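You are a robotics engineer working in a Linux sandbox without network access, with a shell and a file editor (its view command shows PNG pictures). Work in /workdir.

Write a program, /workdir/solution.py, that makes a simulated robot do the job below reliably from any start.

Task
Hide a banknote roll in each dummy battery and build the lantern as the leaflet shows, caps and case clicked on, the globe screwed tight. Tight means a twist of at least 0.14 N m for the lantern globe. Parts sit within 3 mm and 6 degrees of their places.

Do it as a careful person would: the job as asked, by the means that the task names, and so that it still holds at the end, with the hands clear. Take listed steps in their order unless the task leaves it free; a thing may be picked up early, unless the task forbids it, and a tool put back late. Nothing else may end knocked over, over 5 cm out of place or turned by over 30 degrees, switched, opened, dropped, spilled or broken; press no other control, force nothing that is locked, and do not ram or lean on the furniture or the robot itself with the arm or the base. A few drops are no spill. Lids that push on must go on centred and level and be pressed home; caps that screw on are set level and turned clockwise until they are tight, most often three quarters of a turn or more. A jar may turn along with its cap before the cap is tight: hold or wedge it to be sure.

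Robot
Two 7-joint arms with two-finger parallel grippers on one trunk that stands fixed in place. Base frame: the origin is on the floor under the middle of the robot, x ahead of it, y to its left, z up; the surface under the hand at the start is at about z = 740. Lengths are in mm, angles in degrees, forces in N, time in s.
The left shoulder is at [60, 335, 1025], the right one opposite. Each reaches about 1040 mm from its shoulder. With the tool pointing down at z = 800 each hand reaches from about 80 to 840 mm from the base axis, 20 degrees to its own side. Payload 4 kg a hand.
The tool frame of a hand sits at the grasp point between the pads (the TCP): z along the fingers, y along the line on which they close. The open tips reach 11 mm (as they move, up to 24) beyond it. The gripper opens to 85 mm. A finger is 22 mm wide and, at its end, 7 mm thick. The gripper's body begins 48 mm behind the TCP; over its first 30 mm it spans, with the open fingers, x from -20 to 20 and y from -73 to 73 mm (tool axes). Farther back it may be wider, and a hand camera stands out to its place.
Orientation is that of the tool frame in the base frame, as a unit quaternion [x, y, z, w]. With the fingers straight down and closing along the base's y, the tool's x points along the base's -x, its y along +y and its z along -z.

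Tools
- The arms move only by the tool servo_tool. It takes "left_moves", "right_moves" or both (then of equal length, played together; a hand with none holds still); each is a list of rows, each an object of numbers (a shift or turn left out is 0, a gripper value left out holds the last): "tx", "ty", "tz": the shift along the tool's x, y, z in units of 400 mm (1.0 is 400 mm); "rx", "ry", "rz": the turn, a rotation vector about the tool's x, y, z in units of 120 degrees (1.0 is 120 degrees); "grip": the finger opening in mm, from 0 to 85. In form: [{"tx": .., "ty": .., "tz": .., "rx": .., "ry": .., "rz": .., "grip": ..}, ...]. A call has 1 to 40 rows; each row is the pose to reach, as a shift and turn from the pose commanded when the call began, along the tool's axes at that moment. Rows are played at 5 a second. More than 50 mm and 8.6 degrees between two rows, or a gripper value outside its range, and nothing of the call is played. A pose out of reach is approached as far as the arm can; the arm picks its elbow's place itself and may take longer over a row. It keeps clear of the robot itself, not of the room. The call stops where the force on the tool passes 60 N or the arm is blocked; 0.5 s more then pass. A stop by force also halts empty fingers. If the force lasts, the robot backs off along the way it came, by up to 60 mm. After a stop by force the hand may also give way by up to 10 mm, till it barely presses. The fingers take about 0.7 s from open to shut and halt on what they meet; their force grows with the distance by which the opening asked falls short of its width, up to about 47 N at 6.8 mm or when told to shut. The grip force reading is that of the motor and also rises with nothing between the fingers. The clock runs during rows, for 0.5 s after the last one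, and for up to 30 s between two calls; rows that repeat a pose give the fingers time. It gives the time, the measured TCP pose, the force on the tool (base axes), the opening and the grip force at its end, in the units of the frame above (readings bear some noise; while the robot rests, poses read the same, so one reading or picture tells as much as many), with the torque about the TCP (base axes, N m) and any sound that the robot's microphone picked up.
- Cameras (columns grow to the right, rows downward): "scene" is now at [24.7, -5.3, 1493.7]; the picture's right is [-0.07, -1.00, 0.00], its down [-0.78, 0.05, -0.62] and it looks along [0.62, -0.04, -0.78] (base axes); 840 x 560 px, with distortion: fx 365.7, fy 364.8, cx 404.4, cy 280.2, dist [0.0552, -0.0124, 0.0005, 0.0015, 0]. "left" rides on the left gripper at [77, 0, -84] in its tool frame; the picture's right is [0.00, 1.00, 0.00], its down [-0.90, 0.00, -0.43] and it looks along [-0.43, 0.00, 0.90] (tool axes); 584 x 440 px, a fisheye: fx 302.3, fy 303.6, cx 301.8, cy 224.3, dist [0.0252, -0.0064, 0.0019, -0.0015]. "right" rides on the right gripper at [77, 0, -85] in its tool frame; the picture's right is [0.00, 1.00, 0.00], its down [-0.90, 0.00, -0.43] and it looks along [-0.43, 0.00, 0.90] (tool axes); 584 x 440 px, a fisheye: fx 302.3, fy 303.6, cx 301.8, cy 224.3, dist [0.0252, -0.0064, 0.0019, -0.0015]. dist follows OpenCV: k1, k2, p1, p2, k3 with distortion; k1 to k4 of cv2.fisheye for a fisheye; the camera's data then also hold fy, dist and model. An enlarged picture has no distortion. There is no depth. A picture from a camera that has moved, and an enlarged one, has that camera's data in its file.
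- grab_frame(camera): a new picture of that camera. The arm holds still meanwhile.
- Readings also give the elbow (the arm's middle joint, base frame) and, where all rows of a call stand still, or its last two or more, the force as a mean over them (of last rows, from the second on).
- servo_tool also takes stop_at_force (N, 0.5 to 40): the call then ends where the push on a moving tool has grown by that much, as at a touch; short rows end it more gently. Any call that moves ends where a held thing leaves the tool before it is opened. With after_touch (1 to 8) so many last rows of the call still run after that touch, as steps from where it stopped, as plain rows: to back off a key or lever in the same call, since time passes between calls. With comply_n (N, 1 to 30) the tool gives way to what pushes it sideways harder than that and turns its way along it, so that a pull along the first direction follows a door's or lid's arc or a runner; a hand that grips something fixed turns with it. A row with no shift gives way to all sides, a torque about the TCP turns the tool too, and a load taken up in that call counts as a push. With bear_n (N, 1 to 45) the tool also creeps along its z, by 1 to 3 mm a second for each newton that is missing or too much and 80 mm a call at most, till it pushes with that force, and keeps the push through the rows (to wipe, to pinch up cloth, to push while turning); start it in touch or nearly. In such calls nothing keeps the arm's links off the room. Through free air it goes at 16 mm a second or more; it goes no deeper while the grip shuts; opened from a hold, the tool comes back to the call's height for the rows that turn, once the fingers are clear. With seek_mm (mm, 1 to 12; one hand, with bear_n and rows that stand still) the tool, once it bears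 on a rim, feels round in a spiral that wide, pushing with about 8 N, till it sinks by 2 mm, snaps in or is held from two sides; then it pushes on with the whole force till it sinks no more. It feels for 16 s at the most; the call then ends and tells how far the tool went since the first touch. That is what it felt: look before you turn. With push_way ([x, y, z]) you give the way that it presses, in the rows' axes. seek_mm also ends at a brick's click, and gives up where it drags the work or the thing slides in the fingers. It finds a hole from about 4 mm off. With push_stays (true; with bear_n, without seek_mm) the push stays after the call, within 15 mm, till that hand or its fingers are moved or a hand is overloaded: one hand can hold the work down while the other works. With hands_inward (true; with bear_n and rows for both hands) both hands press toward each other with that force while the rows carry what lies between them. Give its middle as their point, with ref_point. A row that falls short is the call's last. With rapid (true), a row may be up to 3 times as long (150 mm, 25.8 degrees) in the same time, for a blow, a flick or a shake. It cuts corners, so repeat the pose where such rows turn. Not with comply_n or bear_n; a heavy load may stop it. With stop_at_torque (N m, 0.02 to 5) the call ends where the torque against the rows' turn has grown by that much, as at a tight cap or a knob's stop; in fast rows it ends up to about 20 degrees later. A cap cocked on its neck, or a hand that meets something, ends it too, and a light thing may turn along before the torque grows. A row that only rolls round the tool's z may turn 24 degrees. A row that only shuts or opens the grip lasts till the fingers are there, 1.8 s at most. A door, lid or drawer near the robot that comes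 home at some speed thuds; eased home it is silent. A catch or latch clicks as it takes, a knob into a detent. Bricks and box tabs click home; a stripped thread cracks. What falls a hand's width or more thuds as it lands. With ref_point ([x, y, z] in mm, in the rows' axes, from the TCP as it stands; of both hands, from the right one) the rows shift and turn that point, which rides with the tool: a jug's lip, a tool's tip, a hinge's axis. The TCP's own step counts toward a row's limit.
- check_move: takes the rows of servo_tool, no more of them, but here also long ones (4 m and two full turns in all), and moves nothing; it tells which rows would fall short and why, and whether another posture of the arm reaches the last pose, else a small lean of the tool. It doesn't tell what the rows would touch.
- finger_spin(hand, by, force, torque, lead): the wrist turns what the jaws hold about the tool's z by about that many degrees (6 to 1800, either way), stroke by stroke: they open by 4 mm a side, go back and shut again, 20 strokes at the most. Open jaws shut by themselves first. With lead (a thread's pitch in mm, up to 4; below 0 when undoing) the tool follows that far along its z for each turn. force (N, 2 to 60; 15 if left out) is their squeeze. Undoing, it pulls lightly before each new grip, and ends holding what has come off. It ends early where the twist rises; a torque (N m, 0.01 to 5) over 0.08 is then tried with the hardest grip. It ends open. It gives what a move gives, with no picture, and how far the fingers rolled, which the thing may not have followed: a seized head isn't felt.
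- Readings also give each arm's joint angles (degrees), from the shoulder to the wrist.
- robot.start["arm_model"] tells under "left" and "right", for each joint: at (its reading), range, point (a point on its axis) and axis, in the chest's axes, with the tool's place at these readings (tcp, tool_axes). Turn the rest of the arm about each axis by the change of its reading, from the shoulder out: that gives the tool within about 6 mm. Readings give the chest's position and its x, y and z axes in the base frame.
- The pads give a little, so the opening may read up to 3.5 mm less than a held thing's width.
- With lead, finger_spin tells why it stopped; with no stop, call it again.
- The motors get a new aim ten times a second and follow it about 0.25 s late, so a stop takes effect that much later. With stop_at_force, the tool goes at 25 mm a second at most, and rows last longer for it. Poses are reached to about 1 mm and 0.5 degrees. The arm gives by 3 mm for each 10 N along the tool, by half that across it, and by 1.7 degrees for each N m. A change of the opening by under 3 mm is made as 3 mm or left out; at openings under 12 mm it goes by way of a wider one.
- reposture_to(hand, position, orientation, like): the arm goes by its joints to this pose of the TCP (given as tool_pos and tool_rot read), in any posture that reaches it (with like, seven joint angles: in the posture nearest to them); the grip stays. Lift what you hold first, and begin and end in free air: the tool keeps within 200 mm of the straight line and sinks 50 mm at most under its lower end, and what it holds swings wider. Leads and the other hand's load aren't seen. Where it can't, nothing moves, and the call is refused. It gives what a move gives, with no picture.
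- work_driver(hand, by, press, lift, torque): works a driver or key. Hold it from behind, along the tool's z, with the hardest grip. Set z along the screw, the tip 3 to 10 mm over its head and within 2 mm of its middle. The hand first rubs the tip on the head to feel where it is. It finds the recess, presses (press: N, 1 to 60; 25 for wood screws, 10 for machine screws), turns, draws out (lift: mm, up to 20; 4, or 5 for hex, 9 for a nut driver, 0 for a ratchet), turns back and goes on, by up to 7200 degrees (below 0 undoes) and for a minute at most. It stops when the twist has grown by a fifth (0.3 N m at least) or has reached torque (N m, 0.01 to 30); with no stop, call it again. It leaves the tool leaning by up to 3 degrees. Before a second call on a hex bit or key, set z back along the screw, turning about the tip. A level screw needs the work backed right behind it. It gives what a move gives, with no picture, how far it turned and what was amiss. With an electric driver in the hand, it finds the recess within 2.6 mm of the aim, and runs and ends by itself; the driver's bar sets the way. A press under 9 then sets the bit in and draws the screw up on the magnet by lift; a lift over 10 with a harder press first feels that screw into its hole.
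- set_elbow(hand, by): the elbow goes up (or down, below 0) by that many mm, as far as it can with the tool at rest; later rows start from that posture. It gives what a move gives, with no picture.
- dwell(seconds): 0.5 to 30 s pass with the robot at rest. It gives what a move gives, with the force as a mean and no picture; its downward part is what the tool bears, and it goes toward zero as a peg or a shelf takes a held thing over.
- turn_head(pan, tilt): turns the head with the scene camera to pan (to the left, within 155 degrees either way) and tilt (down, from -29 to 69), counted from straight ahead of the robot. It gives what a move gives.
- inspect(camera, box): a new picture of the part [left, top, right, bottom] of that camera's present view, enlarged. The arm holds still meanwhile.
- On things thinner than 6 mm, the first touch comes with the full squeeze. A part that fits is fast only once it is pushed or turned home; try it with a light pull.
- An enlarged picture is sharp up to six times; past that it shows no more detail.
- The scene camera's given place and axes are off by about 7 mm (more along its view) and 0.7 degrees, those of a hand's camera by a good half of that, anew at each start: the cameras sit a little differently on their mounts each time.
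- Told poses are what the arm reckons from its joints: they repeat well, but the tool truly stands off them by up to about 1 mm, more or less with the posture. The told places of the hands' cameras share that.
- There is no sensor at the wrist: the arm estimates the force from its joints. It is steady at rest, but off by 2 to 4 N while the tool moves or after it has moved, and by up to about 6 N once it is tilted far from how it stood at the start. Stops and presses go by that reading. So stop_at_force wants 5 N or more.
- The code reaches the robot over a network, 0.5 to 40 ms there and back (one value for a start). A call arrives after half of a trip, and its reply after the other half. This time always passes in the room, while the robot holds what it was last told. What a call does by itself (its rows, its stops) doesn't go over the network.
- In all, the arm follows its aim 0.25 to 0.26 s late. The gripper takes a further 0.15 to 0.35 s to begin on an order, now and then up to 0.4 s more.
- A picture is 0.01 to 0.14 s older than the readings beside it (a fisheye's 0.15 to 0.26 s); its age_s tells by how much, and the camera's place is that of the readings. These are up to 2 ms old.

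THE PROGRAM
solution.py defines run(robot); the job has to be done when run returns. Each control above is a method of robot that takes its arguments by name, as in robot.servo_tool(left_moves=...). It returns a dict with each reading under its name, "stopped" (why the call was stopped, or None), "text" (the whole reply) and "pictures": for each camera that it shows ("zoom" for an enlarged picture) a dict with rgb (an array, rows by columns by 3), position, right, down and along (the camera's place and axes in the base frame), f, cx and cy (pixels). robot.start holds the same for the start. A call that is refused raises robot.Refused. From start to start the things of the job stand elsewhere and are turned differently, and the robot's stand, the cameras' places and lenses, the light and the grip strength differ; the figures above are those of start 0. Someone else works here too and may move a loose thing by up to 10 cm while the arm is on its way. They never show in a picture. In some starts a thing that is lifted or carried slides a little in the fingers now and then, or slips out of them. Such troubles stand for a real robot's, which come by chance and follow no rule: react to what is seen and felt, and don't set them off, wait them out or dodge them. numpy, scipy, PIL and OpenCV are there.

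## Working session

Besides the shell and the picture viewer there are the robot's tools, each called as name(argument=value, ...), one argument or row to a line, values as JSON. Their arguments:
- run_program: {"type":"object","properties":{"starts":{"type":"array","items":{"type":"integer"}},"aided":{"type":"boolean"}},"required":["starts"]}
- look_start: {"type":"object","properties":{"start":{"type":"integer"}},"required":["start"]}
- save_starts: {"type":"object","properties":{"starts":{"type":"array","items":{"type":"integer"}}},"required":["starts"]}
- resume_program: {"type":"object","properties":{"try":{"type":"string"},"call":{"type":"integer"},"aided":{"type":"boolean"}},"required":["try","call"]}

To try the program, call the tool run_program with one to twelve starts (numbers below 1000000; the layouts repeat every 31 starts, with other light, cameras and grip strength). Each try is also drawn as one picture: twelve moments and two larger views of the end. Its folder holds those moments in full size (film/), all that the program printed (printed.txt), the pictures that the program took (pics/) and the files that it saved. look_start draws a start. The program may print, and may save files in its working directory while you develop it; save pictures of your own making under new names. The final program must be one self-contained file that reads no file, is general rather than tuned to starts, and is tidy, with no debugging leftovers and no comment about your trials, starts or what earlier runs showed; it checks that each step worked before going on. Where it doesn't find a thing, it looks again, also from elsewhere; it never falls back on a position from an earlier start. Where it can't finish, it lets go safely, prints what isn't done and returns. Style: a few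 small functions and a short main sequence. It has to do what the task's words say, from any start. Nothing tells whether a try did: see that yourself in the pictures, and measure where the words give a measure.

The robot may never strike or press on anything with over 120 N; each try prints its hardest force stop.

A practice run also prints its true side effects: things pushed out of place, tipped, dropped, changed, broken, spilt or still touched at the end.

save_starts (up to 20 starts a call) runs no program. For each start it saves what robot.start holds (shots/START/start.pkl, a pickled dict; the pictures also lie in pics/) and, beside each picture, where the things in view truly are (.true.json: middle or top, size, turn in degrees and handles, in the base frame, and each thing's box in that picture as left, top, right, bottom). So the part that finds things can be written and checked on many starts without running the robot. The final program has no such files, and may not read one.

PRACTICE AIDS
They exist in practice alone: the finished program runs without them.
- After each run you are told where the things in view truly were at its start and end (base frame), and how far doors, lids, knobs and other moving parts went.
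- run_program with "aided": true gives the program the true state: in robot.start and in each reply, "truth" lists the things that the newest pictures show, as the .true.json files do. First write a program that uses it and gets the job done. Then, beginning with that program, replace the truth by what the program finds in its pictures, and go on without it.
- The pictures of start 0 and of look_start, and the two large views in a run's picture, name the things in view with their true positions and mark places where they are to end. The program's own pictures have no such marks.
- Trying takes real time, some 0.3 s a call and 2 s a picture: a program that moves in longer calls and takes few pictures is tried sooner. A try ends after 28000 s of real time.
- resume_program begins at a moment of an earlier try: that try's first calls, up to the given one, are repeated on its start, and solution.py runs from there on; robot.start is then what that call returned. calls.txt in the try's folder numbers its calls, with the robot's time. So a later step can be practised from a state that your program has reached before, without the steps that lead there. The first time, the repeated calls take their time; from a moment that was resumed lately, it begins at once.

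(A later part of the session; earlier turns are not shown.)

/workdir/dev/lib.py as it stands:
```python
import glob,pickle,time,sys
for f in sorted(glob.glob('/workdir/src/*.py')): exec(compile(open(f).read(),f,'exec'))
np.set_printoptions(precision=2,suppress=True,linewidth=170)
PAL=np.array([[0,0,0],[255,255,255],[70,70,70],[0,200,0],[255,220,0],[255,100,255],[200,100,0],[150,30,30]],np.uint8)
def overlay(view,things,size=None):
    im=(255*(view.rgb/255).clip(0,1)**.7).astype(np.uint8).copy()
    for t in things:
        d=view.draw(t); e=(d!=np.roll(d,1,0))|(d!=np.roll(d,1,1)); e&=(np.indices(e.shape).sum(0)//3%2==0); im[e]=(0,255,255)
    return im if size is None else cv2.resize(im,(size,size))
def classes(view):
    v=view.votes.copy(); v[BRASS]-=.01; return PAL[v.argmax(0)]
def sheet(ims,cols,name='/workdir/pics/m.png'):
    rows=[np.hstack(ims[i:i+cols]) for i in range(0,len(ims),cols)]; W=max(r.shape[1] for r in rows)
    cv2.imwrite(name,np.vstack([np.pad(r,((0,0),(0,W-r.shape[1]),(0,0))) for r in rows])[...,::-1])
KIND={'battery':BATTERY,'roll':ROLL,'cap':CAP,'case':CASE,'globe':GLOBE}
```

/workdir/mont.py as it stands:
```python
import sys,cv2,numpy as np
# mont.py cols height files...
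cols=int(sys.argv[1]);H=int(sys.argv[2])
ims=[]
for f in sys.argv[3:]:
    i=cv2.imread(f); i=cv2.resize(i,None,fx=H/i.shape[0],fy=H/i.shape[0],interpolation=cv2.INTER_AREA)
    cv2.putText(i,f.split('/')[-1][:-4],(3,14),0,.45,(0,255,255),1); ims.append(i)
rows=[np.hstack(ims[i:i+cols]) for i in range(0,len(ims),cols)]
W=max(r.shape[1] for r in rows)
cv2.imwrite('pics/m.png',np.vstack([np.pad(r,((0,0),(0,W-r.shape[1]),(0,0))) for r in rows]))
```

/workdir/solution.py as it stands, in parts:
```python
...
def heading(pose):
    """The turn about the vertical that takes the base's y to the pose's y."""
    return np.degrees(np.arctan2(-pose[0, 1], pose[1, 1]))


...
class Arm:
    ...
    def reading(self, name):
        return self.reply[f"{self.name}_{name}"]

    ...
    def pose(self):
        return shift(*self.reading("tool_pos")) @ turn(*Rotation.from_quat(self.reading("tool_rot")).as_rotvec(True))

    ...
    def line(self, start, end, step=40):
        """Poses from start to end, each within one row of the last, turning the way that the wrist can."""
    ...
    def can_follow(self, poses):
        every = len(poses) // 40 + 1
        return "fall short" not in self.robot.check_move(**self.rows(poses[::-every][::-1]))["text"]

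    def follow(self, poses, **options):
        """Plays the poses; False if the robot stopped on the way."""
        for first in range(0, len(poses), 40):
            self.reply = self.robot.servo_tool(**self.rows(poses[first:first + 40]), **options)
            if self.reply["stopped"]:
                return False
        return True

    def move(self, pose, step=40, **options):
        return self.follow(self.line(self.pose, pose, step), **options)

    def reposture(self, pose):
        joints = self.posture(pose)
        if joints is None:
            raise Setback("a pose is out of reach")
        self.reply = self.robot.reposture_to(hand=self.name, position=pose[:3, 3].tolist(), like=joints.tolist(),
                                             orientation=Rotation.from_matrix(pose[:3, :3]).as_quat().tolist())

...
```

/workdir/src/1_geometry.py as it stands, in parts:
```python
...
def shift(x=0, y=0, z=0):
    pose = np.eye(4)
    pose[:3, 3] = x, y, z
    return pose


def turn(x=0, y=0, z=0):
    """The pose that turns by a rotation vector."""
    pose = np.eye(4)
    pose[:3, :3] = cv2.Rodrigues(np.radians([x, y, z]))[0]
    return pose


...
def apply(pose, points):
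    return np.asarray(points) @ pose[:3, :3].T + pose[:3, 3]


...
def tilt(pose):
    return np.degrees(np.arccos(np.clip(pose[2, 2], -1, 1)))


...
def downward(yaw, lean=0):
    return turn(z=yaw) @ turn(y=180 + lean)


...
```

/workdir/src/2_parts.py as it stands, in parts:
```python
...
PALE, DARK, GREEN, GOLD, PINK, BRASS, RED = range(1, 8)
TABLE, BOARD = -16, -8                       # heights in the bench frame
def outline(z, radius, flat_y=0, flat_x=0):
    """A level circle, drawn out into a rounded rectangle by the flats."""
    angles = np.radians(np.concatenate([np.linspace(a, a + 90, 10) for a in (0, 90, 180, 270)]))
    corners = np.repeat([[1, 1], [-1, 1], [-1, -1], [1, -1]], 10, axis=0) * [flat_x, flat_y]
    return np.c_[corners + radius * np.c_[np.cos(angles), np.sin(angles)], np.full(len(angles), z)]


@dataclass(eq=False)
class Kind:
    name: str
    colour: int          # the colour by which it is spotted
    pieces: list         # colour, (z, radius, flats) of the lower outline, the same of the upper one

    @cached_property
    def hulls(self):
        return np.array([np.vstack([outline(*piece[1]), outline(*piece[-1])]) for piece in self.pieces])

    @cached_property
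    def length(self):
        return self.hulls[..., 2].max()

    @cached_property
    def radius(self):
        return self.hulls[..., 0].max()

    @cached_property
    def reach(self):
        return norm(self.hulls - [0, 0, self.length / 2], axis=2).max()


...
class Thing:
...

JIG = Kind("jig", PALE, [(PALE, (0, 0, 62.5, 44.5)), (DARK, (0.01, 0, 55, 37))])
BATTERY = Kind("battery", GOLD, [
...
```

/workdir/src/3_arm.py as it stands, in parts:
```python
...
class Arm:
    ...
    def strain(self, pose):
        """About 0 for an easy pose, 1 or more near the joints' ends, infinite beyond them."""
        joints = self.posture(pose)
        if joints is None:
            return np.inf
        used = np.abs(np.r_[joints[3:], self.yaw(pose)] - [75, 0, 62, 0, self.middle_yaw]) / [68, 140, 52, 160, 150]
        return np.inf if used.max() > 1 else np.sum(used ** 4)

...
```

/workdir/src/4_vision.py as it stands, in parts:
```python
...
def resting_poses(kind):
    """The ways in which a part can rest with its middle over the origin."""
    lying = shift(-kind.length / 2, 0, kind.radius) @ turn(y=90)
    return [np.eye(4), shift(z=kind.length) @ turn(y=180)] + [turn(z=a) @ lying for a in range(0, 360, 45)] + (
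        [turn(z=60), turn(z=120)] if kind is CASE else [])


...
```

View /workdir/pics/m.png

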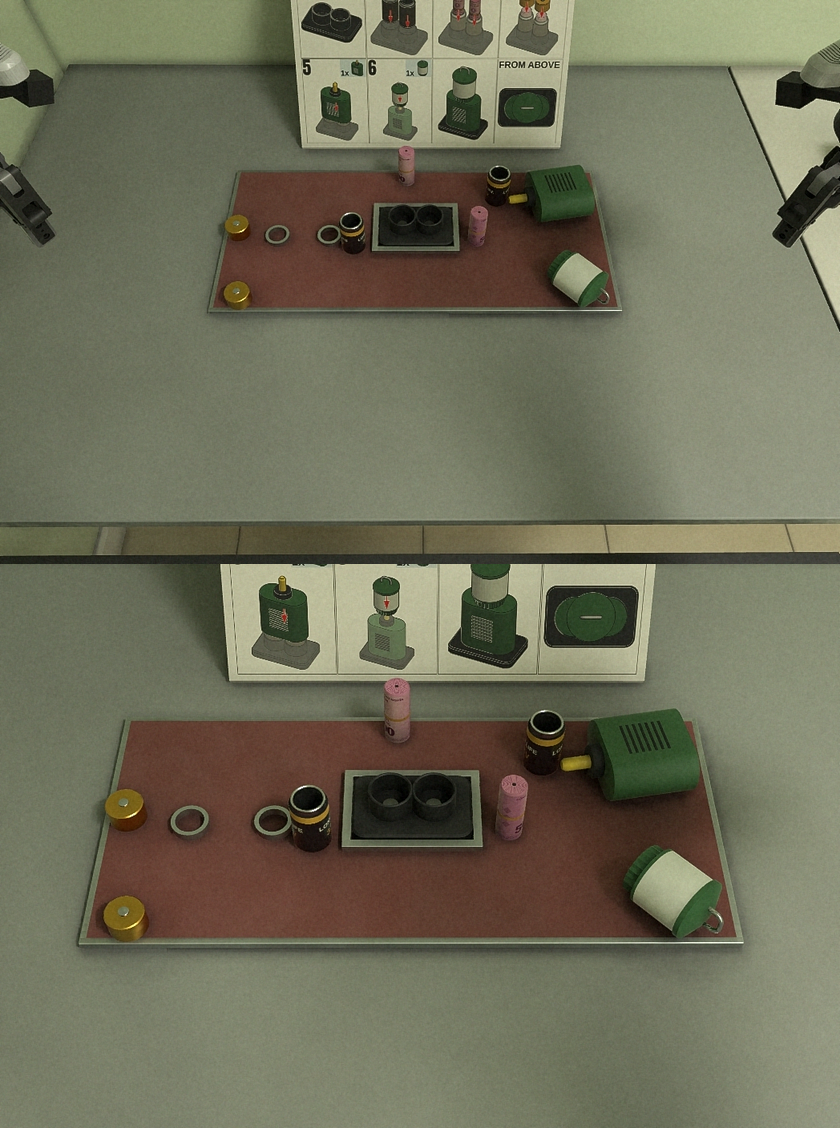

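```bash
cd /workdir && python3 - <<'E'
import re
s=open('src/2_parts.py').read()
a=s.index('@dataclass(eq=False)\nclass Kind')
s=s[:a]+'''@dataclass(eq=False)
class Hold:
    """A family of grips on a part."""
    width: float
    low: float                                   # how far the pads stay from the part's far end
    past: float                                  # how far the fingertips go past the part's axis
    slants: range = range(-30, 31, 10)           # between the fingers and that axis
    sides: range = range(0, 360, 15)             # around that axis

    @property
    def opening(self):
        return self.width + 20


'''+s[a:]
s=s.replace('''the same of the upper one
''','''the same of the upper one
    fitting: Hold = None
    turning: Hold = None
''')
a=s.index('JIG = Kind')
s=s[:a]+'''ANY_SLANT, FROM_TOP, FLATS = range(-150, 151, 15), range(-90, 91, 15), range(90, 360, 180)
JIG = Kind("jig", PALE, [(PALE, (0, 0, 62.5, 44.5)), (DARK, (0.01, 0, 55, 37))])
BATTERY = Kind("battery", GOLD, [
    (DARK, (0, 17), (41, 17)), (GOLD, (41, 17), (48, 17)), (DARK, (48, 17), (51, 17)), (DARK, (51, 15), (58, 15)),
    (PALE, (58.01, 15)), (DARK, (58.02, 13))], Hold(34, 28, 10), Hold(34, 22, 7, ANY_SLANT))
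ROLL = Kind("banknote roll", PINK, [
    (DARK, (-0.01, 1.8)), (PINK, (0, 12), (31, 12)), (GOLD, (31, 12), (34, 12)), (PINK, (34, 12), (65, 12)),
    (DARK, (65.01, 1.8))], Hold(24, 48, 8), Hold(24, 30, 2.5, ANY_SLANT))
CAP = Kind("cap", GOLD, [
    (BRASS, (0, 17), (19, 17)), (GOLD, (19, 17), (20, 16)), (PALE, (20.5, 4.5), (22, 4))],
    Hold(34, 4, 8), Hold(34, 3, 6, ANY_SLANT))
CASE = Kind("case", GREEN, [
    (GREEN, (0, 23.5, 19.5), (80, 23.5, 19.5)), (DARK, (80, 16), (90, 16)), (GOLD, (90, 6), (116, 5.5))],
    Hold(47, 56, 12, range(1), FLATS), Hold(32, 81.5, 11, FROM_TOP, range(0, 360, 180)))
GLOBE = Kind("globe", GREEN, [
    (GREEN, (0, 23), (12, 23)), (GREEN, (12, 27.2), (15, 27.2)), (PALE, (15, 27.2), (58, 27.2)),
    (GREEN, (58, 28.6), (63, 28.6)), (GREEN, (63, 28.6), (71, 11)), (PALE, (71, 2.5), (87, 2.5))],
    Hold(57, 43, 17, range(1)), Hold(54.5, 17, 11, FROM_TOP))
PARTS = BATTERY, ROLL, CAP, CASE, GLOBE
'''
open('src/2_parts.py','w').write(s+'\n')
E
cat > src/6_plan.py <<'E'

# ---------------------------------------------------------------- planning

def tip_reach(opening):
    """How far the fingertips stand out beyond the grasp point."""
    return np.sqrt(57.15 ** 2 - (opening / 2 - 5.2) ** 2) - 32.8


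@lru_cache
def hand_points(shut, opening):
    """Points that fill the hand and the space that its fingers sweep, in the tool frame."""
    tip, half = tip_reach(shut), opening / 2
    boxes = [((-11, 11), (shut / 2, half + 7.5), (tip - 38, tip)), ((-11, 11), (half, half + 14), (tip - 38, tip - 7)),
             ((-20, 20), (half, half + 31), (-78, tip - 38)), ((-38, 38), (0, 60), (-78, -48)),
             ((38, 97), (0, 25), (-110, -68)), ((-68, -38), (0, 25), (-120, -75)),
             ((-48, 48), (0, 48), (-200, -78)), ((-58, 58), (0, 58), (-360, -200))]
    points = np.vstack([list(product(*(np.linspace(*span, 6) for span in box))) for box in boxes])
    return np.vstack([points, points * [1, -1, 1]])


class Relief:
    """The heights of all that is on the table: as they are, and widened by growing margins."""
    MARGINS = 2, 6, 12, 24

    def __init__(self, bench, things):
        self.table = bench[2, 3] + TABLE
        fixed = [outline(BOARD, 0, 280, 130) + [-10, 0, 0], JIG.hulls[0], outline(26, 21, 20),
                 outline(0, 19) + [-15, 135, 0], outline(0, 19) + [-15, 200, 0]]
        leaflet = [outline(TABLE + 2 * back + 12, 0, 300, 100) + [232 + back, 0, 0] for back in range(0, 120, 4)]
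        solids = [apply(bench, solid) for solid in fixed + leaflet]
        solids += [hull for thing in things for hull in apply(thing.pose, thing.kind.hulls)]
        self.heights = np.full((700, 600), self.table, np.float32)
        for solid in sorted(solids, key=lambda solid: solid[:, 2].max()):
            cv2.fillConvexPoly(self.heights, cv2.convexHull(self.cells(solid)), solid[:, 2].max())
        self.widened = np.stack([cv2.dilate(self.heights, self.disc(margin)) for margin in self.MARGINS])

    @staticmethod
    def cells(points):
        return (np.asarray(points)[..., :2] / 2 + [0.5, 350.5]).clip(0, [599, 699]).astype(np.int32)

    @staticmethod
    def disc(radius):
        return cv2.getStructuringElement(cv2.MORPH_ELLIPSE, (radius + 1, radius + 1))

    def clearance(self, points):
        """For each margin, how far the points could sink."""
        columns, rows = self.cells(points).T
        return (points[:, 2] - self.widened[:, rows, columns]).min(axis=1)

    def free_spots(self):
        """Level places with room around them."""
        disc = self.disc(70)
        level = cv2.dilate(self.heights, disc) == cv2.erode(self.heights, disc)
        places = list(product(range(380, 600, 60), range(-240, 241, 80)))
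        return [shift(*place, self.heights[row, column])
                for place, (column, row) in zip(places, self.cells(places)) if level[row, column]]

    def cost(self, arm, pose, points):
        """How awkward it is to put a hand there; infinite if it cannot go there."""
        gaps = self.clearance(apply(pose, points))
        if gaps[0] < 1:
            return np.inf
        crossing = max(0, -arm.side * apply(pose, [0, 0, -arm.HAND])[1] / 200)
        return (gaps[1:] < 1) @ [1.5, 0.5, 0.1] + crossing ** 2 + arm.strain(pose)


@dataclass(eq=False)
class Transfer:
    """A way to take a thing and put it somewhere."""
    arm: Arm
    thing: Thing
    hold: Hold
    grip: np.ndarray         # the tool in the thing's frame
    goal: np.ndarray
    cost: float


def grips(kind, hold):
    for side, slant in product(hold.sides, hold.slants):
        height = hold.low + np.abs([np.cos(np.radians(slant)), np.sin(np.radians(slant))]) @ [hold.past, 11]
        height = height if abs(slant) <= 90 else kind.length - height
        yield shift(z=height) @ downward(side, slant) @ shift(z=hold.past - tip_reach(hold.width))


def plan(arms, relief, thing, hold, goals):
    """The easiest transfer of a thing to one of the goals, or None."""
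    def cost(arm, tool, opening):
        return relief.cost(arm, tool, hand_points(hold.width, opening)) + 2 * (1 + tool[2, 2]) + 2 * tool[2, 1] ** 2

    picks = [(cost(arm, thing.pose @ grip, hold.opening), arm, grip) for grip in grips(thing.kind, hold) for arm in arms]
    options = [Transfer(arm, thing, hold, grip, goal, first + cost(arm, goal @ grip, hold.width + 8))
               for first, arm, grip in sorted(picks, key=lambda pick: pick[0])[:60] if first < np.inf for goal in goals]
    return min((option for option in options if option.cost < np.inf), key=lambda option: option.cost, default=None)

E
cat > /tmp/t.py <<'E'
exec(open('/workdir/dev/lib.py').read())
class R: start=None
arms=[Arm(R,n) for n in('left','right')]
rel=Relief(shift(658,50,756),[])
sp=rel.free_spots(); print(len(sp))
for k in CASE,GLOBE:
  for p in (440,0),(550,-200),(720,200):
    out=[]
    for h in range(0,360,30):
        t=Thing(k,shift(*p,740 if p[0]<500 else 748)@turn(z=h)@resting_poses(k)[2]); t0=time.time()
        o=plan(arms,rel,t,k.turning,[s@turn(z=a) for s in sp[::2] for a in range(0,360,30)])
        out.append('%d:'%h+('-' if o is None else '%s%.0f/%.1f'%(o.arm.name[0],180-tilt(o.grip),o.cost)))
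    print(k.name,p,*out,'%.1fs'%(time.time()-t0), o and (o.goal[:2,3],(o.goal@o.grip)[:3,2]))
E
python3 /tmp/t.py
```

```text
14
case (440, 0) 0:l60/1.8 30:l45/1.6 60:l45/1.7 90:l75/2.0 120:l75/2.3 150:l75/2.2 180:l75/2.1 210:r75/2.2 240:r75/2.3 270:r75/2.0 300:r45/1.7 330:r45/1.5 0.5s (array([440., 160.]), array([-0.35,  0.61, -0.71]))
case (550, -200) 0:r75/2.2 30:r75/2.2 60:l45/1.6 90:l60/1.5 120:r45/1.7 150:l60/1.9 180:r75/2.1 210:r75/2.2 240:r75/2.0 270:r60/1.6 300:r45/1.7 330:r60/1.9 0.6s (array([440., 160.]), array([-0.43,  0.75, -0.5 ]))
case (720, 200) 0:- 30:- 60:l75/3.2 90:l45/1.6 120:l60/1.6 150:l75/1.8 180:l75/1.8 210:l75/1.8 240:r60/2.0 270:r45/1.6 300:l90/3.1 330:- 0.0s None
globe (440, 0) 0:l60/1.8 30:l45/1.6 60:l45/1.7 90:l45/1.8 120:r60/2.4 150:r45/2.3 180:r45/2.3 210:l45/2.3 240:l60/2.4 270:r45/1.8 300:r45/1.7 330:r45/1.6 1.9s (array([440., 160.]), array([-0.35,  0.61, -0.71]))
globe (550, -200) 0:r60/1.9 30:r60/2.0 60:l45/1.5 90:l45/1.5 120:r45/1.7 150:r45/2.1 180:l45/2.6 210:l60/3.6 240:r45/1.9 270:r45/1.6 300:r45/1.7 330:r45/1.8 1.5s (array([440., 160.]), array([-0.35,  0.61, -0.71]))
globe (720, 200) 0:- 30:- 60:l60/2.3 90:l45/1.5 120:l45/1.6 150:l45/2.6 180:l45/2.1 210:l45/1.8 240:r45/1.6 270:r45/1.7 300:- 330:- 0.4s None
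```

```bash
cd /workdir && cat > dev/x.py <<'E'
import pickle
np.set_printoptions(precision=2, suppress=True, linewidth=160)
def say(a,what):
    extra=[l[:170] for l in a.reply['text'].split('\n') if not l.startswith(('left_','right_','chest','head','time','left joints','right joints'))]
    print(what,a.name[0],a.pose[:3,3],'F',a.reading('ft_force'),'M',a.reading('ft_torque'),'w',a.reading('grip_width'),extra or '')
def truth(robot,*names):
    r=robot.grab_frame(camera='scene'); out=[]
    for t in r['truth']:
        if any(n in t['name'] for n in names): print('   TRUTH',t['name'],t['centre'],t['yaw'],t['tilt'],t['foot_top_z']); out.append(t)
    return out
def travel(arm,rel,goal,load=np.zeros((0,3))):
    pts=np.vstack([hand_points(24,80),load]); start=arm.pose
    h=max(p[2,3]-rel.clearance(apply(p,pts))[2] for p in [start]+arm.line(start,goal,15))+15
    a,b=(shift(z=max(0,h-p[2,3]))@p for p in(start,goal))
    path=arm.line(start,a)+[a]+arm.line(a,b)+[b]+arm.line(b,goal)+[goal]
    if arm.can_follow(path): arm.follow(path)
    else: print('reposture'); arm.move(shift(z=100)@a); arm.reposture(shift(z=100)@b); arm.move(goal)
    if norm(arm.pose[:3,3]-goal[:3,3])>2 or arm.reply['stopped']: say(arm,'travel off')
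def pick(o,rel):
    a=o.arm; T=o.thing.pose@o.grip; print('plan',a.name,180-tilt(o.grip),o.cost,T[:3,2],o.goal[:3,3])
    a.grip(o.hold.opening); travel(a,rel,shift(z=45)@T); a.move(T,8,stop_at_force=12); say(a,'down'); a.grip(0); say(a,'grip')
def place(o,rel,hover=25):
    a=o.arm; T=o.goal@o.grip
    travel(a,rel,shift(z=hover)@T,apply(inv(o.grip),o.thing.kind.hulls.reshape(-1,3))); a.robot.grab_frame(camera=a.name)
    a.move(shift(z=-3)@T,3,stop_at_force=8); say(a,'put')
def begin(robot):
    robot.start=robot.dwell(seconds=.5); return [Arm(robot,n) for n in('left','right')]
E
cat > dev/e1.py <<'E'
def run(robot):
    arms=begin(robot); B=shift(658,50,756)
    for a in arms: a.move(shift(z=60)@a.pose); a.reposture(a.home)
    robot.turn_head(pan=0,tilt=55)
    truth(robot,'')
    th=Thing(CASE,shift(453,-123,740)@turn(z=-130)@resting_poses(CASE)[2])
    rel=Relief(B,[]); o=plan(arms,rel,th,CASE.turning,[s@turn(z=a) for s in rel.free_spots() if s[0,3]<450 and s[1,3]<=0 for a in range(0,360,30)])
    pick(o,Relief(B,[th])); place(o,rel); truth(robot,'case'); o.arm.grip(50); th=Thing(CASE,o.goal); print(o.goal[:3,3],heading(o.goal))
    travel(o.arm,Relief(B,[th]),o.arm.home); truth(robot,'case')
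    robot.inspect(camera='scene',box=[250,220,570,430])
E
cat src/*.py dev/x.py dev/e1.py > solution.py
```

```text
(no output)
```

resume_program(
  try="008_start0",
  call=66,
  aided=true,
)

```text
start 0: the program ran to its end; ended at 161 s after 22 calls; force stops 0; side effects: none; picture: runs/013_start0/film.png
truly, at the start (base frame, mm): dummy battery middle [608.0, -81.0, 777.0], turned 168.0 degrees; pink banknote roll middle [727.0, 34.0, 780.0], turned -28.0 degrees; dummy battery middle [730.0, 96.0, 777.0], turned -22.0 degrees; pink banknote roll middle [723.0, 194.0, 780.0], turned 87.0 degrees; battery cap middle [503.0, 94.0, 755.0], turned 64.0 degrees; battery cap middle [721.0, 299.0, 759.0], turned 12.0 degrees; lantern case middle [743.0, -64.0, 771.0], turned 143.0 degrees; lantern globe middle [629.0, -200.0, 776.0], turned -76.0 degrees; lantern foot middle [658.0, 50.0, 765.0], turned -90.0 degrees; red parts board middle [648.0, 50.0, 748.0], turned -90.0 degrees
truly, at the end (base frame, mm): dummy battery middle [658.0, 69.0, 789.0], turned 166.0 degrees; pink banknote roll middle [727.0, 34.0, 780.0], turned -28.0 degrees; dummy battery middle [658.0, 31.0, 789.0], turned -19.0 degrees; battery cap middle [503.0, 94.0, 755.0], turned 64.0 degrees; battery cap middle [658.0, 69.0, 823.0], turned 11.0 degrees; lantern case middle [440.0, 1.0, 798.0], turned -150.0 degrees; lantern globe middle [616.0, -203.0, 776.0], turned -162.0 degrees; jewellery box middle [583.0, -657.0, 760.0], turned -90.0 degrees; backup drive box middle [478.0, -702.0, 756.0], turned -90.0 degrees; address label middle [713.0, -692.0, 815.0], turned -90.0 degrees
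   TRUTH dummy battery [658.0, 69.0, 789.0] 166.0 0 [760.0, 818.0]
   TRUTH pink banknote roll [727.0, 34.0, 780.0] -28.0 0 [748.0, 813.0]
   TRUTH dummy battery [658.0, 31.0, 789.0] -19.0 0 [760.0, 818.0]
   TRUTH battery cap [503.0, 94.0, 755.0] 64.0 16 [738.0, 771.0]
   TRUTH battery cap [658.0, 69.0, 823.0] 11.0 0 [812.0, 834.0]
   TRUTH lantern case [453.0, -123.0, 764.0] -40.0 90 [740.0, 787.0]
   TRUTH lantern globe [616.0, -203.0, 776.0] -162.0 88 [736.0, 815.0]
   TRUTH jewellery box [583.0, -657.0, 760.0] -90.0 0 [740.0, 780.0]
   TRUTH backup drive box [478.0, -702.0, 756.0] -90.0 0 [740.0, 772.0]
   TRUTH address label [713.0, -692.0, 815.0] -90.0 0 [814.0, 816.0]
plan right 74.99999999999999 2.6978920648471165 [ 0.17  0.2  -0.97] [440.   0. 740.]
down r [ 426.7 -154.4  775.6] F [-0.2, 0.9, 1.8] M [-0.14, 0.16, -0.06] w 53.3 
grip r [ 427.  -154.4  775.7] F [-0.2, -0.4, 0.6] M [0.04, 0.03, -0.08] w 31.7 
put r [446.  -10.  838.1] F [1.2, -4.0, 6.7] M [-0.11, 0.12, -0.05] w 31.7 
   TRUTH lantern case [440.0, 1.0, 798.0] -150.0 0 [740.0, 856.0]
[440.   0. 740.] 119.99999999999999
travel off r [ 427.8 -401.4  995. ] F [-0.3, 2.0, 1.4] M [-0.16, -0.02, 0.04] w 50.0 
   TRUTH lantern case [440.0, 1.0, 798.0] -150.0 0 [740.0, 856.0]
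```

```bash
cd /workdir && ls runs/013_start0/pics | tail -12; python3 mont.py 3 380 $(ls runs/013_start0/pics/*.png | tail -4 | sed -n '1p;2p;4p')
```

```text
087_zoom.json
087_zoom.png
095_scene.json
095_scene.png
104_right.json
104_right.png
107_scene.json
107_scene.png
111_scene.json
111_scene.png
112_zoom.json
112_zoom.png
```

View /workdir/pics/m.png

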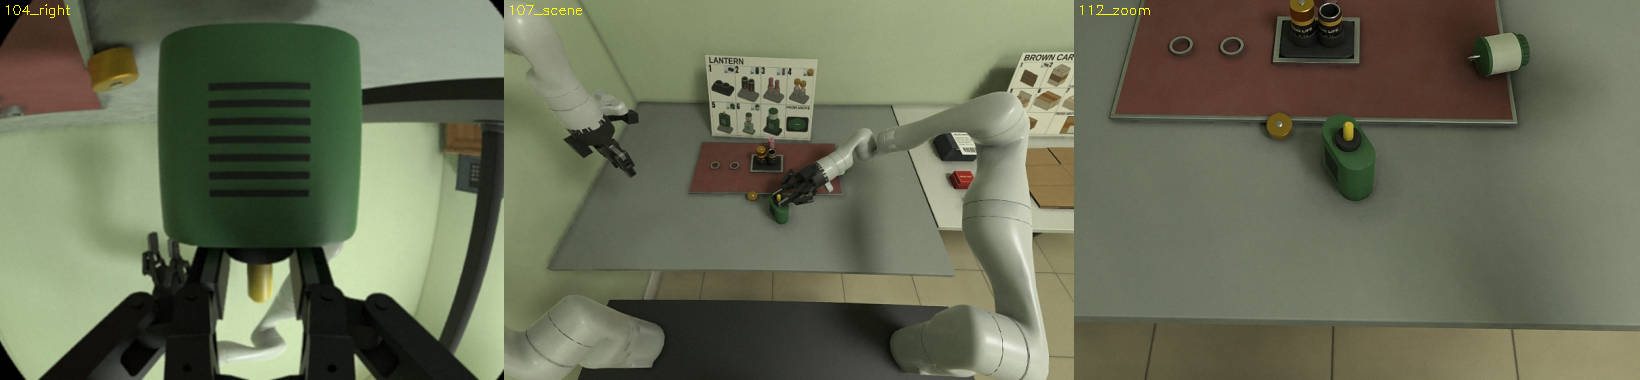

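```bash
cd /workdir && tail -2 runs/013_start0/calls.txt && cat >> dev/x.py <<'E'
def press(a,rel,top,opening,yaw):
    T=shift(*top)@downward(yaw)@shift(z=-tip_reach(opening))
    travel(a,rel,shift(z=45)@T); a.grip(opening); a.move(shift(z=4)@T,10)
    for d in (0,4,8,12,16):
        a.move(shift(z=-4)@a.pose,2); say(a,'press %d top %.1f'%(d,a.pose[2,3]-tip_reach(opening)))
        if 'heard' in a.reply['text']: break
    a.move(shift(z=50)@T,10)
E
cat > dev/e1.py <<'E'
def run(robot):
    arms=begin(robot); B=shift(658,50,756); Y=range(0,360,30)
    built=[Thing(BATTERY,shift(658,69.5,760)),Thing(BATTERY,shift(658,30.5,760)),Thing(CAP,shift(658,69.5,812))]
    roll=Thing(ROLL,shift(727,34,748)); cap=Thing(CAP,shift(503,94,755)@turn(y=-16)@shift(z=-11)); case=Thing(CASE,shift(440,1,740)@turn(z=120))
    rel=Relief(B,built+[cap,case]); o=plan(arms,rel,roll,ROLL.fitting,[shift(658,30.5,772)@turn(z=a) for a in Y])
    pick(o,Relief(B,built+[cap,case,roll])); place(o,rel,60); o.arm.grip(40); travel(o.arm,rel,o.arm.home)
    rel=Relief(B,built+[case]); o=plan(arms,rel,cap,CAP.fitting,[shift(658,30.5,816)@turn(z=a) for a in Y])
    pick(o,Relief(B,built+[cap,case])); place(o,rel,15); o.arm.grip(45); truth(robot,'cap')
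    built.append(Thing(CAP,o.goal)); rel=Relief(B,built+[case])
    press(o.arm,rel,(658,30.5,838),0,heading(o.arm.pose)); travel(o.arm,rel,o.arm.home); truth(robot,'cap')
    rel=Relief(B,built); o=plan(arms,rel,case,CASE.fitting,[shift(658,50,760)@turn(z=a) for a in (0,180)])
    pick(o,Relief(B,built+[case])); place(o,rel,90); o.arm.grip(60); truth(robot,'case')
    built.append(Thing(CASE,o.goal)); rel=Relief(B,built)
    press(o.arm,rel,(658,50,843),46,180); travel(o.arm,rel,o.arm.home); truth(robot,'case','foot','globe')
    robot.inspect(camera='scene',box=[330,170,450,260])
E
cat src/*.py dev/x.py dev/e1.py > solution.py
```

```text
87 161.2 s grab_frame
88 161.2 s inspect
```

resume_program(
  try="013_start0",
  call=88,
  aided=true,
)

```text
start 0: the program ran to its end; ended at 260 s after 62 calls; force stops 0; side effects: none; picture: runs/014_start0/film.png
truly, at the start (base frame, mm): dummy battery middle [608.0, -81.0, 777.0], turned 168.0 degrees; pink banknote roll middle [727.0, 34.0, 780.0], turned -28.0 degrees; dummy battery middle [730.0, 96.0, 777.0], turned -22.0 degrees; pink banknote roll middle [723.0, 194.0, 780.0], turned 87.0 degrees; battery cap middle [503.0, 94.0, 755.0], turned 64.0 degrees; battery cap middle [721.0, 299.0, 759.0], turned 12.0 degrees; lantern case middle [743.0, -64.0, 771.0], turned 143.0 degrees; lantern globe middle [629.0, -200.0, 776.0], turned -76.0 degrees; lantern foot middle [658.0, 50.0, 765.0], turned -90.0 degrees; red parts board middle [648.0, 50.0, 748.0], turned -90.0 degrees
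truly, at the end (base frame, mm): dummy battery middle [658.0, 30.0, 789.0], turned -19.0 degrees; lantern case middle [658.0, 50.0, 819.0], turned 90.0 degrees; lantern globe middle [616.0, -203.0, 776.0], turned -162.0 degrees; jewellery box middle [583.0, -657.0, 760.0], turned -90.0 degrees; backup drive box middle [478.0, -702.0, 756.0], turned -90.0 degrees; address label middle [713.0, -692.0, 815.0], turned -90.0 degrees
867.1] F [-1.5, 1.9, 2.0] M [-0.22, -0.15, -0.21] w 44.5 
down l [723.9  35.8 821. ] F [1.5, 0.7, 1.1] M [-0.17, 0.21, -0.29] w 44.5 
grip l [723.9  35.4 820.9] F [1.0, 0.2, 1.3] M [-0.29, 0.23, -0.36] w 23.9 
put l [658.5  33.5 842.8] F [0.5, 0.4, 1.5] M [-0.01, 0.04, -0.22] w 23.9 
plan left 10.000000000000028 0.8844137051436014 [ 0.13 -0.09 -0.99] [658.   30.5 816. ]
down l [500.4  95.4 773.2] F [-1.5, 0.2, 1.7] M [-0.07, -0.19, 0.07] w 54.4 
grip l [500.4  95.8 772.9] F [-1.5, 0.5, 1.4] M [-0.08, -0.03, 0.01] w 33.7 
put l [658.   27.1 841.8] F [-0.2, -1.1, 2.3] M [0.02, 0.12, -0.19] w 33.7 
   TRUTH battery cap [658.0, 30.0, 824.0] -57.0 0 [813.0, 835.0]
   TRUTH battery cap [658.0, 69.0, 823.0] 11.0 0 [812.0, 834.0]
press 0 top 837.7 l [658.3  31.  861.8] F [-0.1, 1.6, 2.5] M [-0.33, 0.02, 0.04] w 0.0 
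press 4 top 834.8 l [658.6  30.8 858.9] F [0.1, 1.4, 4.1] M [-0.2, -0.04, -0.17] w 0.0 
press 8 top 834.5 l [659.1  29.9 858.6] F [-0.8, 1.4, 9.4] M [-0.18, 0.08, -0.22] w 0.0 
press 12 top 834.2 l [659.3  30.1 858.3] F [-1.0, 1.2, 13.5] M [-0.19, 0.12, -0.1] w 0.0 
press 16 top 833.9 l [659.8  29.9 858. ] F [-2.2, 1.9, 17.5] M [-0.2, 0.15, -0.11] w 0.0 
   TRUTH battery cap [658.0, 30.0, 824.0] -57.0 0 [813.0, 835.0]
   TRUTH battery cap [658.0, 69.0, 823.0] 11.0 0 [812.0, 834.0]
plan left 0.0 0.8324507819611364 [-0. -0. -1.] [658.  50. 760.]
travel off l [441.2   2.  861. ] F [-1.7, 1.9, 1.7] M [-0.32, -0.13, -0.03] w 67.1 
down l [439.5   0.6 817. ] F [-0.4, 1.8, 1.9] M [-0.42, 0.09, -0.23] w 67.1 
grip l [440.4   0.9 817.6] F [-0.3, 2.2, 1.6] M [-0.4, 0.05, -0.15] w 46.8 
put l [658.6  49.8 839.1] F [0.1, 1.2, 7.1] M [-0.14, 0.25, -0.09] w 46.8 
   TRUTH lantern case [658.0, 50.0, 819.0] 90.0 0 [761.0, 877.0]
travel off l [657.2  49.7 904.8] F [-0.1, -0.6, 2.7] M [0.08, 0.04, -0.11] w 59.9 
press 0 top 842.4 l [658.1  50.4 863.9] F [0.9, -0.1, 3.4] M [-0.1, 0.23, -0.01] w 46.1 
press 4 top 841.6 l [658.2  50.3 863.1] F [-0.1, 0.6, 7.1] M [-0.06, 0.24, -0.08] w 46.1 
press 8 top 841.5 l [658.5  50.1 863. ] F [-1.9, 1.3, 12.3] M [0.06, 0.24, -0.08] w 46.4 
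press 12 top 841.4 l [658.5  50.  862.9] F [-1.7, 1.1, 17.0] M [0.21, 0.3, -0.18] w 46.4 
press 16 top 841.3 l [658.7  49.9 862.8] F [-2.6, 1.5, 20.5] M [0.2, 0.38, -0.22] w 46.8 
travel off l [ 427.9  398.6 1001.2] F [-0.3, -1.6, 0.5] M [0.28, 0.1, -0.22] w 46.1 
   TRUTH lantern case [658.0, 50.0, 819.0] 90.0 0 [761.0, 877.0]
   TRUTH lantern globe [616.0, -203.0, 776.0] -162.0 88 [736.0, 815.0]
```

```bash
cd /workdir && python3 - <<'E'
s=open('dev/x.py').read()
s=s[:s.index('def press')]+'''def press(a,rel,top,opening,yaw):
    T=shift(*top)@downward(yaw)@shift(z=-tip_reach(opening))
    travel(a,rel,shift(z=45)@T); a.grip(opening); a.move(shift(z=4)@T,10); a.move(shift(z=-15)@T,2,stop_at_force=6); say(a,'touch %.1f'%(a.pose[2,3]-tip_reach(opening)))
    for f in (25,35,45,45):
        a.follow([a.pose]*10,bear_n=f); say(a,'press %d top %.1f'%(f,a.pose[2,3]-tip_reach(opening)))
        if 'heard' in a.reply['text']: break
    a.move(shift(z=50)@T,10); say(a,'up'); a.move(shift(z=50)@T,10)
'''
s=s.replace("say(a,'down'); ","").replace("; say(a,'grip')","")
open('dev/x.py','w').write(s)
E
cat src/*.py dev/x.py dev/e1.py > solution.py
```

```text
(no output)
```

resume_program(
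  try="013_start0",
  call=88,
  aided=true,
)

```text
start 0: the program ran to its end; ended at 266 s after 60 calls; force stops 0; side effects: none; picture: runs/015_start0/film.png
truly, at the start (base frame, mm): dummy battery middle [608.0, -81.0, 777.0], turned 168.0 degrees; pink banknote roll middle [727.0, 34.0, 780.0], turned -28.0 degrees; dummy battery middle [730.0, 96.0, 777.0], turned -22.0 degrees; pink banknote roll middle [723.0, 194.0, 780.0], turned 87.0 degrees; battery cap middle [503.0, 94.0, 755.0], turned 64.0 degrees; battery cap middle [721.0, 299.0, 759.0], turned 12.0 degrees; lantern case middle [743.0, -64.0, 771.0], turned 143.0 degrees; lantern globe middle [629.0, -200.0, 776.0], turned -76.0 degrees; lantern foot middle [658.0, 50.0, 765.0], turned -90.0 degrees; red parts board middle [648.0, 50.0, 748.0], turned -90.0 degrees
truly, at the end (base frame, mm): dummy battery middle [658.0, 30.0, 789.0], turned -18.0 degrees; lantern case middle [658.0, 50.0, 818.0], turned 90.0 degrees; lantern globe middle [616.0, -203.0, 776.0], turned -162.0 degrees; jewellery box middle [583.0, -657.0, 760.0], turned -90.0 degrees; backup drive box middle [478.0, -702.0, 756.0], turned -90.0 degrees; address label middle [713.0, -692.0, 815.0], turned -90.0 degrees
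plan left 10.000000000000028 0.24652546970973144 [ 0.15 -0.09 -0.98] [658.   30.5 772. ]
put l [658.9  33.7 842.8] F [-0.6, 0.5, 2.6] M [-0.21, -0.03, 0.02] w 23.9 
travel off l [427.5 398.8 999. ] F [1.4, 0.6, 1.4] M [-0.18, 0.3, -0.29] w 40.3 
plan left 10.000000000000028 0.8844137051436014 [ 0.13 -0.09 -0.99] [658.   30.5 816. ]
put l [657.9  27.9 842. ] F [0.7, 0.1, 3.4] M [-0.21, 0.1, 0.03] w 33.7 
   TRUTH battery cap [658.0, 31.0, 824.0] -57.0 0 [813.0, 835.0]
   TRUTH battery cap [658.0, 69.0, 823.0] 11.0 0 [812.0, 834.0]
touch 834.9 l [658.4  29.8 859. ] F [0.5, -0.3, 4.1] M [0.08, 0.13, -0.18] w 0.0 ["stopped in row 8 (left hand): the force on the tool changed by as much as was asked; the commanded pose now lies on the row's line, as far along as the tool got"]
press 25 top 832.6 l [659.1  28.8 856.7] F [-2.6, 1.7, 24.8] M [0.15, 0.44, -0.16] w 0.0 ['heard: snap']
up l [657.2  31.3 895.3] F [-0.7, -0.6, -0.5] M [0.04, -0.13, -0.2] w 0.0 
   TRUTH battery cap [658.0, 30.0, 823.0] -57.0 0 [812.0, 834.0]
   TRUTH battery cap [658.0, 69.0, 823.0] 11.0 0 [812.0, 834.0]
plan left 0.0 0.8324507819611364 [-0. -0. -1.] [658.  50. 760.]
travel off l [442.    1.4 860.6] F [-0.7, 0.3, 1.7] M [-0.07, -0.01, -0.11] w 67.1 
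put l [658.2  50.4 839.1] F [-0.5, 2.0, 6.5] M [-0.04, 0.17, -0.1] w 46.8 
   TRUTH lantern case [658.0, 50.0, 819.0] 90.0 0 [761.0, 877.0]
travel off l [657.2  49.6 904.7] F [-0.3, -0.8, 1.1] M [-0.01, 0.05, -0.02] w 59.9 
touch 841.6 l [658.7  49.9 863.1] F [-1.3, -0.7, 5.3] M [-0.03, -0.14, 0.0] w 46.1 ["stopped in row 7 (left hand): the force on the tool changed by as much as was asked; the commanded pose now lies on the row's line, as far along as the tool got"]
press 25 top 841.4 l [659.2  49.4 862.9] F [-5.4, 2.0, 25.0] M [0.22, 0.22, -0.05] w 45.2 
press 35 top 841.3 l [659.9  49.3 862.8] F [-8.0, 2.8, 35.1] M [0.19, 0.43, -0.03] w 45.2 
press 45 top 840.3 l [659.8  49.1 861.8] F [-11.2, 4.4, 45.1] M [0.47, 0.63, -0.01] w 45.5 ['heard: snap']
up l [657.   50.2 873.6] F [-2.1, 1.5, 1.0] M [-0.32, -0.16, -0.09] w 43.2 ['stopped in row 6 (left hand): the held thing left the tool; the commanded pose is now the measured one']
   TRUTH lantern case [658.0, 50.0, 818.0] 90.0 0 [760.0, 876.0]
   TRUTH lantern globe [616.0, -203.0, 776.0] -162.0 88 [736.0, 815.0]
```

```bash
cd /workdir && tail -1 runs/015_start0/calls.txt && cat > dev/e1.py <<'E'
def run(robot):
    arms=begin(robot); B=shift(658,50,756); Y=range(0,360,30)
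    built=[Thing(CASE,shift(658,50,760))]
    g=Thing(GLOBE,shift(616,-203,776)@turn(z=104)@turn(y=88)@shift(z=-43.5))
    rel=Relief(B,built); o=plan(arms,rel,g,GLOBE.turning,[s@turn(z=a) for s in rel.free_spots()[::2] for a in Y])
    pick(o,Relief(B,built+[g])); say(o.arm,'grip'); place(o,rel); o.arm.grip(70); g=Thing(GLOBE,o.goal); travel(o.arm,Relief(B,built+[g]),o.arm.home)
    c=truth(robot,'globe')[0]['centre']; g=Thing(GLOBE,shift(c[0],c[1],740))
    o=plan(arms,rel,g,GLOBE.fitting,[shift(658,50,842)@turn(z=a) for a in Y]); a=o.arm
    pick(o,Relief(B,built+[g])); say(a,'grip'); place(o,rel,45); print('bottom',(a.pose@inv(o.grip))[:3,3]); truth(robot,'globe')
    robot.inspect(camera='scene',box=[340,160,430,250])
    for i in range(3):
        a.reply=robot.finger_spin(hand=a.name,by=720,force=20,torque=0.25,lead=3); say(a,'spin'); truth(robot,'globe','case'); print(a.reading('joint angles'))
        robot.inspect(camera='scene',box=[340,160,430,250])
        if 'twist' in a.reply['text'] or 'torque ' in a.reply['text']: break
    a.move(shift(z=80)@a.pose); truth(robot,'globe','case')
E
cat src/*.py dev/x.py dev/e1.py > solution.py
```

```text
148 266.0 s inspect
```

resume_program(
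  try="015_start0",
  call=148,
  aided=true,
)

```text
start 0: the program ran to its end; ended at 397 s after 33 calls; force stops 0; side effects: none; picture: runs/016_start0/film.png
truly, at the start (base frame, mm): dummy battery middle [608.0, -81.0, 777.0], turned 168.0 degrees; pink banknote roll middle [727.0, 34.0, 780.0], turned -28.0 degrees; dummy battery middle [730.0, 96.0, 777.0], turned -22.0 degrees; pink banknote roll middle [723.0, 194.0, 780.0], turned 87.0 degrees; battery cap middle [503.0, 94.0, 755.0], turned 64.0 degrees; battery cap middle [721.0, 299.0, 759.0], turned 12.0 degrees; lantern case middle [743.0, -64.0, 771.0], turned 143.0 degrees; lantern globe middle [629.0, -200.0, 776.0], turned -76.0 degrees; lantern foot middle [658.0, 50.0, 765.0], turned -90.0 degrees; red parts board middle [648.0, 50.0, 748.0], turned -90.0 degrees
truly, at the end (base frame, mm): lantern case middle [658.0, 51.0, 818.0], turned 91.0 degrees; lantern globe middle [658.0, 51.0, 884.0], turned -176.0 degrees; lantern foot middle [658.0, 51.0, 765.0], turned -89.0 degrees; red parts board middle [648.0, 50.0, 748.0], turned -90.0 degrees; lantern leaflet middle [903.0, 78.0, 873.0], turned -93.0 degrees; jewellery box middle [583.0, -657.0, 760.0], turned -90.0 degrees; backup drive box middle [478.0, -702.0, 756.0], turned -90.0 degrees; address label middle [713.0, -692.0, 815.0], turned -90.0 degrees
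plan left 45.0 1.4133385860410983 [-0.01 -0.71 -0.71] [380.  80. 740.]
travel off l [ 616.4 -207.9  825.3] F [-1.4, -0.2, 0.4] M [-0.1, -0.22, 0.11] w 74.3 
grip l [ 619.1 -207.1  782.6] F [-1.3, 0.9, 0.7] M [-0.07, -0.26, 0.29] w 52.7 
put l [386.6  81.8 780. ] F [0.0, -0.5, 2.5] M [-0.1, -0.21, -0.12] w 52.7 ["stopped in row 10 (left hand): the force on the tool changed by as much as was asked; the commanded pose now lies on the row's line, as far along as the tool got"]
   TRUTH lantern globe [379.0, 80.0, 783.0] -27.0 0 [740.0, 827.0]
plan left 0.0 0.21741529200281723 [-0.  0. -1.] [658.  50. 842.]
grip l [379.2  80.5 802.5] F [0.1, 1.0, 2.3] M [-0.36, 0.03, -0.15] w 56.3 
put l [657.8  50.2 910.7] F [-0.8, 1.9, 1.7] M [-0.32, -0.3, 0.01] w 56.3 ["stopped in row 17 (left hand): the force on the tool changed by as much as was asked; the commanded pose now lies on the row's line, as far along as the tool got"]
bottom [657.95  50.29 848.32]
   TRUTH lantern globe [658.0, 50.0, 891.0] 2.0 0 [848.0, 935.0]
spin l [657.9  50.1 905.5] F [0.6, 0.7, 0.6] M [-0.13, 0.09, 0.05] w 70.0 ['fingers rolled: 720.0', 'strokes: 6']
   TRUTH lantern case [658.0, 50.0, 818.0] 89.0 0 [760.0, 876.0]
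   TRUTH lantern globe [658.0, 50.0, 885.0] 1.0 0 [842.0, 928.0]
[22.5, 56.5, -6.3, 41.5, 4.2, 82.3, 4.2]
spin l [658.3  50.7 906.5] F [0.5, -0.3, 2.4] M [-0.1, 0.1, -0.06] w 69.1 ['fingers rolled: 173.0', 'strokes: 4', 'stopped: the twist at the wrist rose to the torque asked for']
   TRUTH lantern case [658.0, 51.0, 818.0] 91.0 0 [760.0, 876.0]
   TRUTH lantern globe [658.0, 51.0, 884.0] -176.0 0 [840.0, 927.0]
[22.2, 56.4, -6.3, 41.7, 3.8, 82.2, 7.6]
   TRUTH lantern case [658.0, 51.0, 818.0] 91.0 0 [760.0, 876.0]
   TRUTH lantern globe [658.0, 51.0, 884.0] -176.0 0 [840.0, 927.0]
```

```bash
cd /workdir
python3 mont.py 3 380 $(ls runs/016_start0/pics/*zoom.png | tail -3); tail -14 runs/016_start0/calls.txt
```

```text
168 301.5 s check_move
169 305.2 s servo_tool
170 305.2 s grab_frame
171 309.2 s servo_tool
172 309.2 s grab_frame
173 309.2 s inspect
174 369.3 s finger_spin
175 369.3 s grab_frame
176 369.3 s inspect
177 395.5 s finger_spin
178 395.5 s grab_frame
179 395.5 s inspect
180 396.8 s servo_tool
181 396.8 s grab_frame
```

View /workdir/pics/m.png

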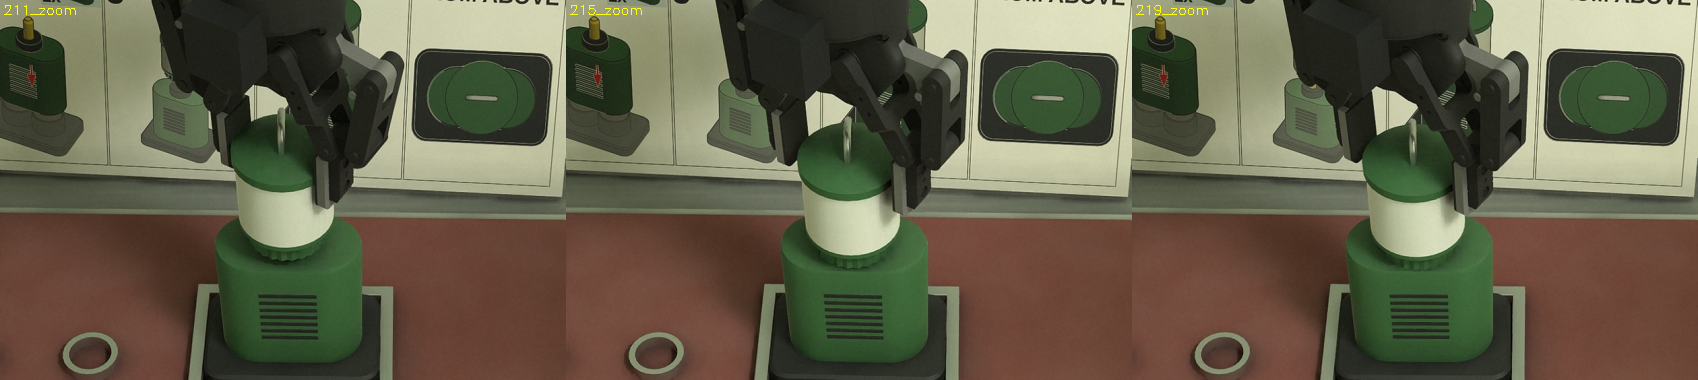

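```bash
cd /workdir && cat > dev/e1.py <<'E'
def run(robot):
    arms=begin(robot); a=arms[0]
    a.move(a.pose@turn(z=60)); truth(robot,'globe'); a.move(shift(z=-50)@a.pose,3,stop_at_force=8); say(a,'put'); truth(robot,'globe')
    for t in (.3,.3,.5,.8,1.2):
        a.reply=robot.finger_spin(hand=a.name,by=1400,force=20,torque=t,lead=3); say(a,'spin %.1f'%t); truth(robot,'globe','case')
    a.move(shift(z=80)@a.pose); truth(robot,'globe','case')
E
cat src/*.py dev/x.py dev/e1.py > solution.py
```

```text
(no output)
```

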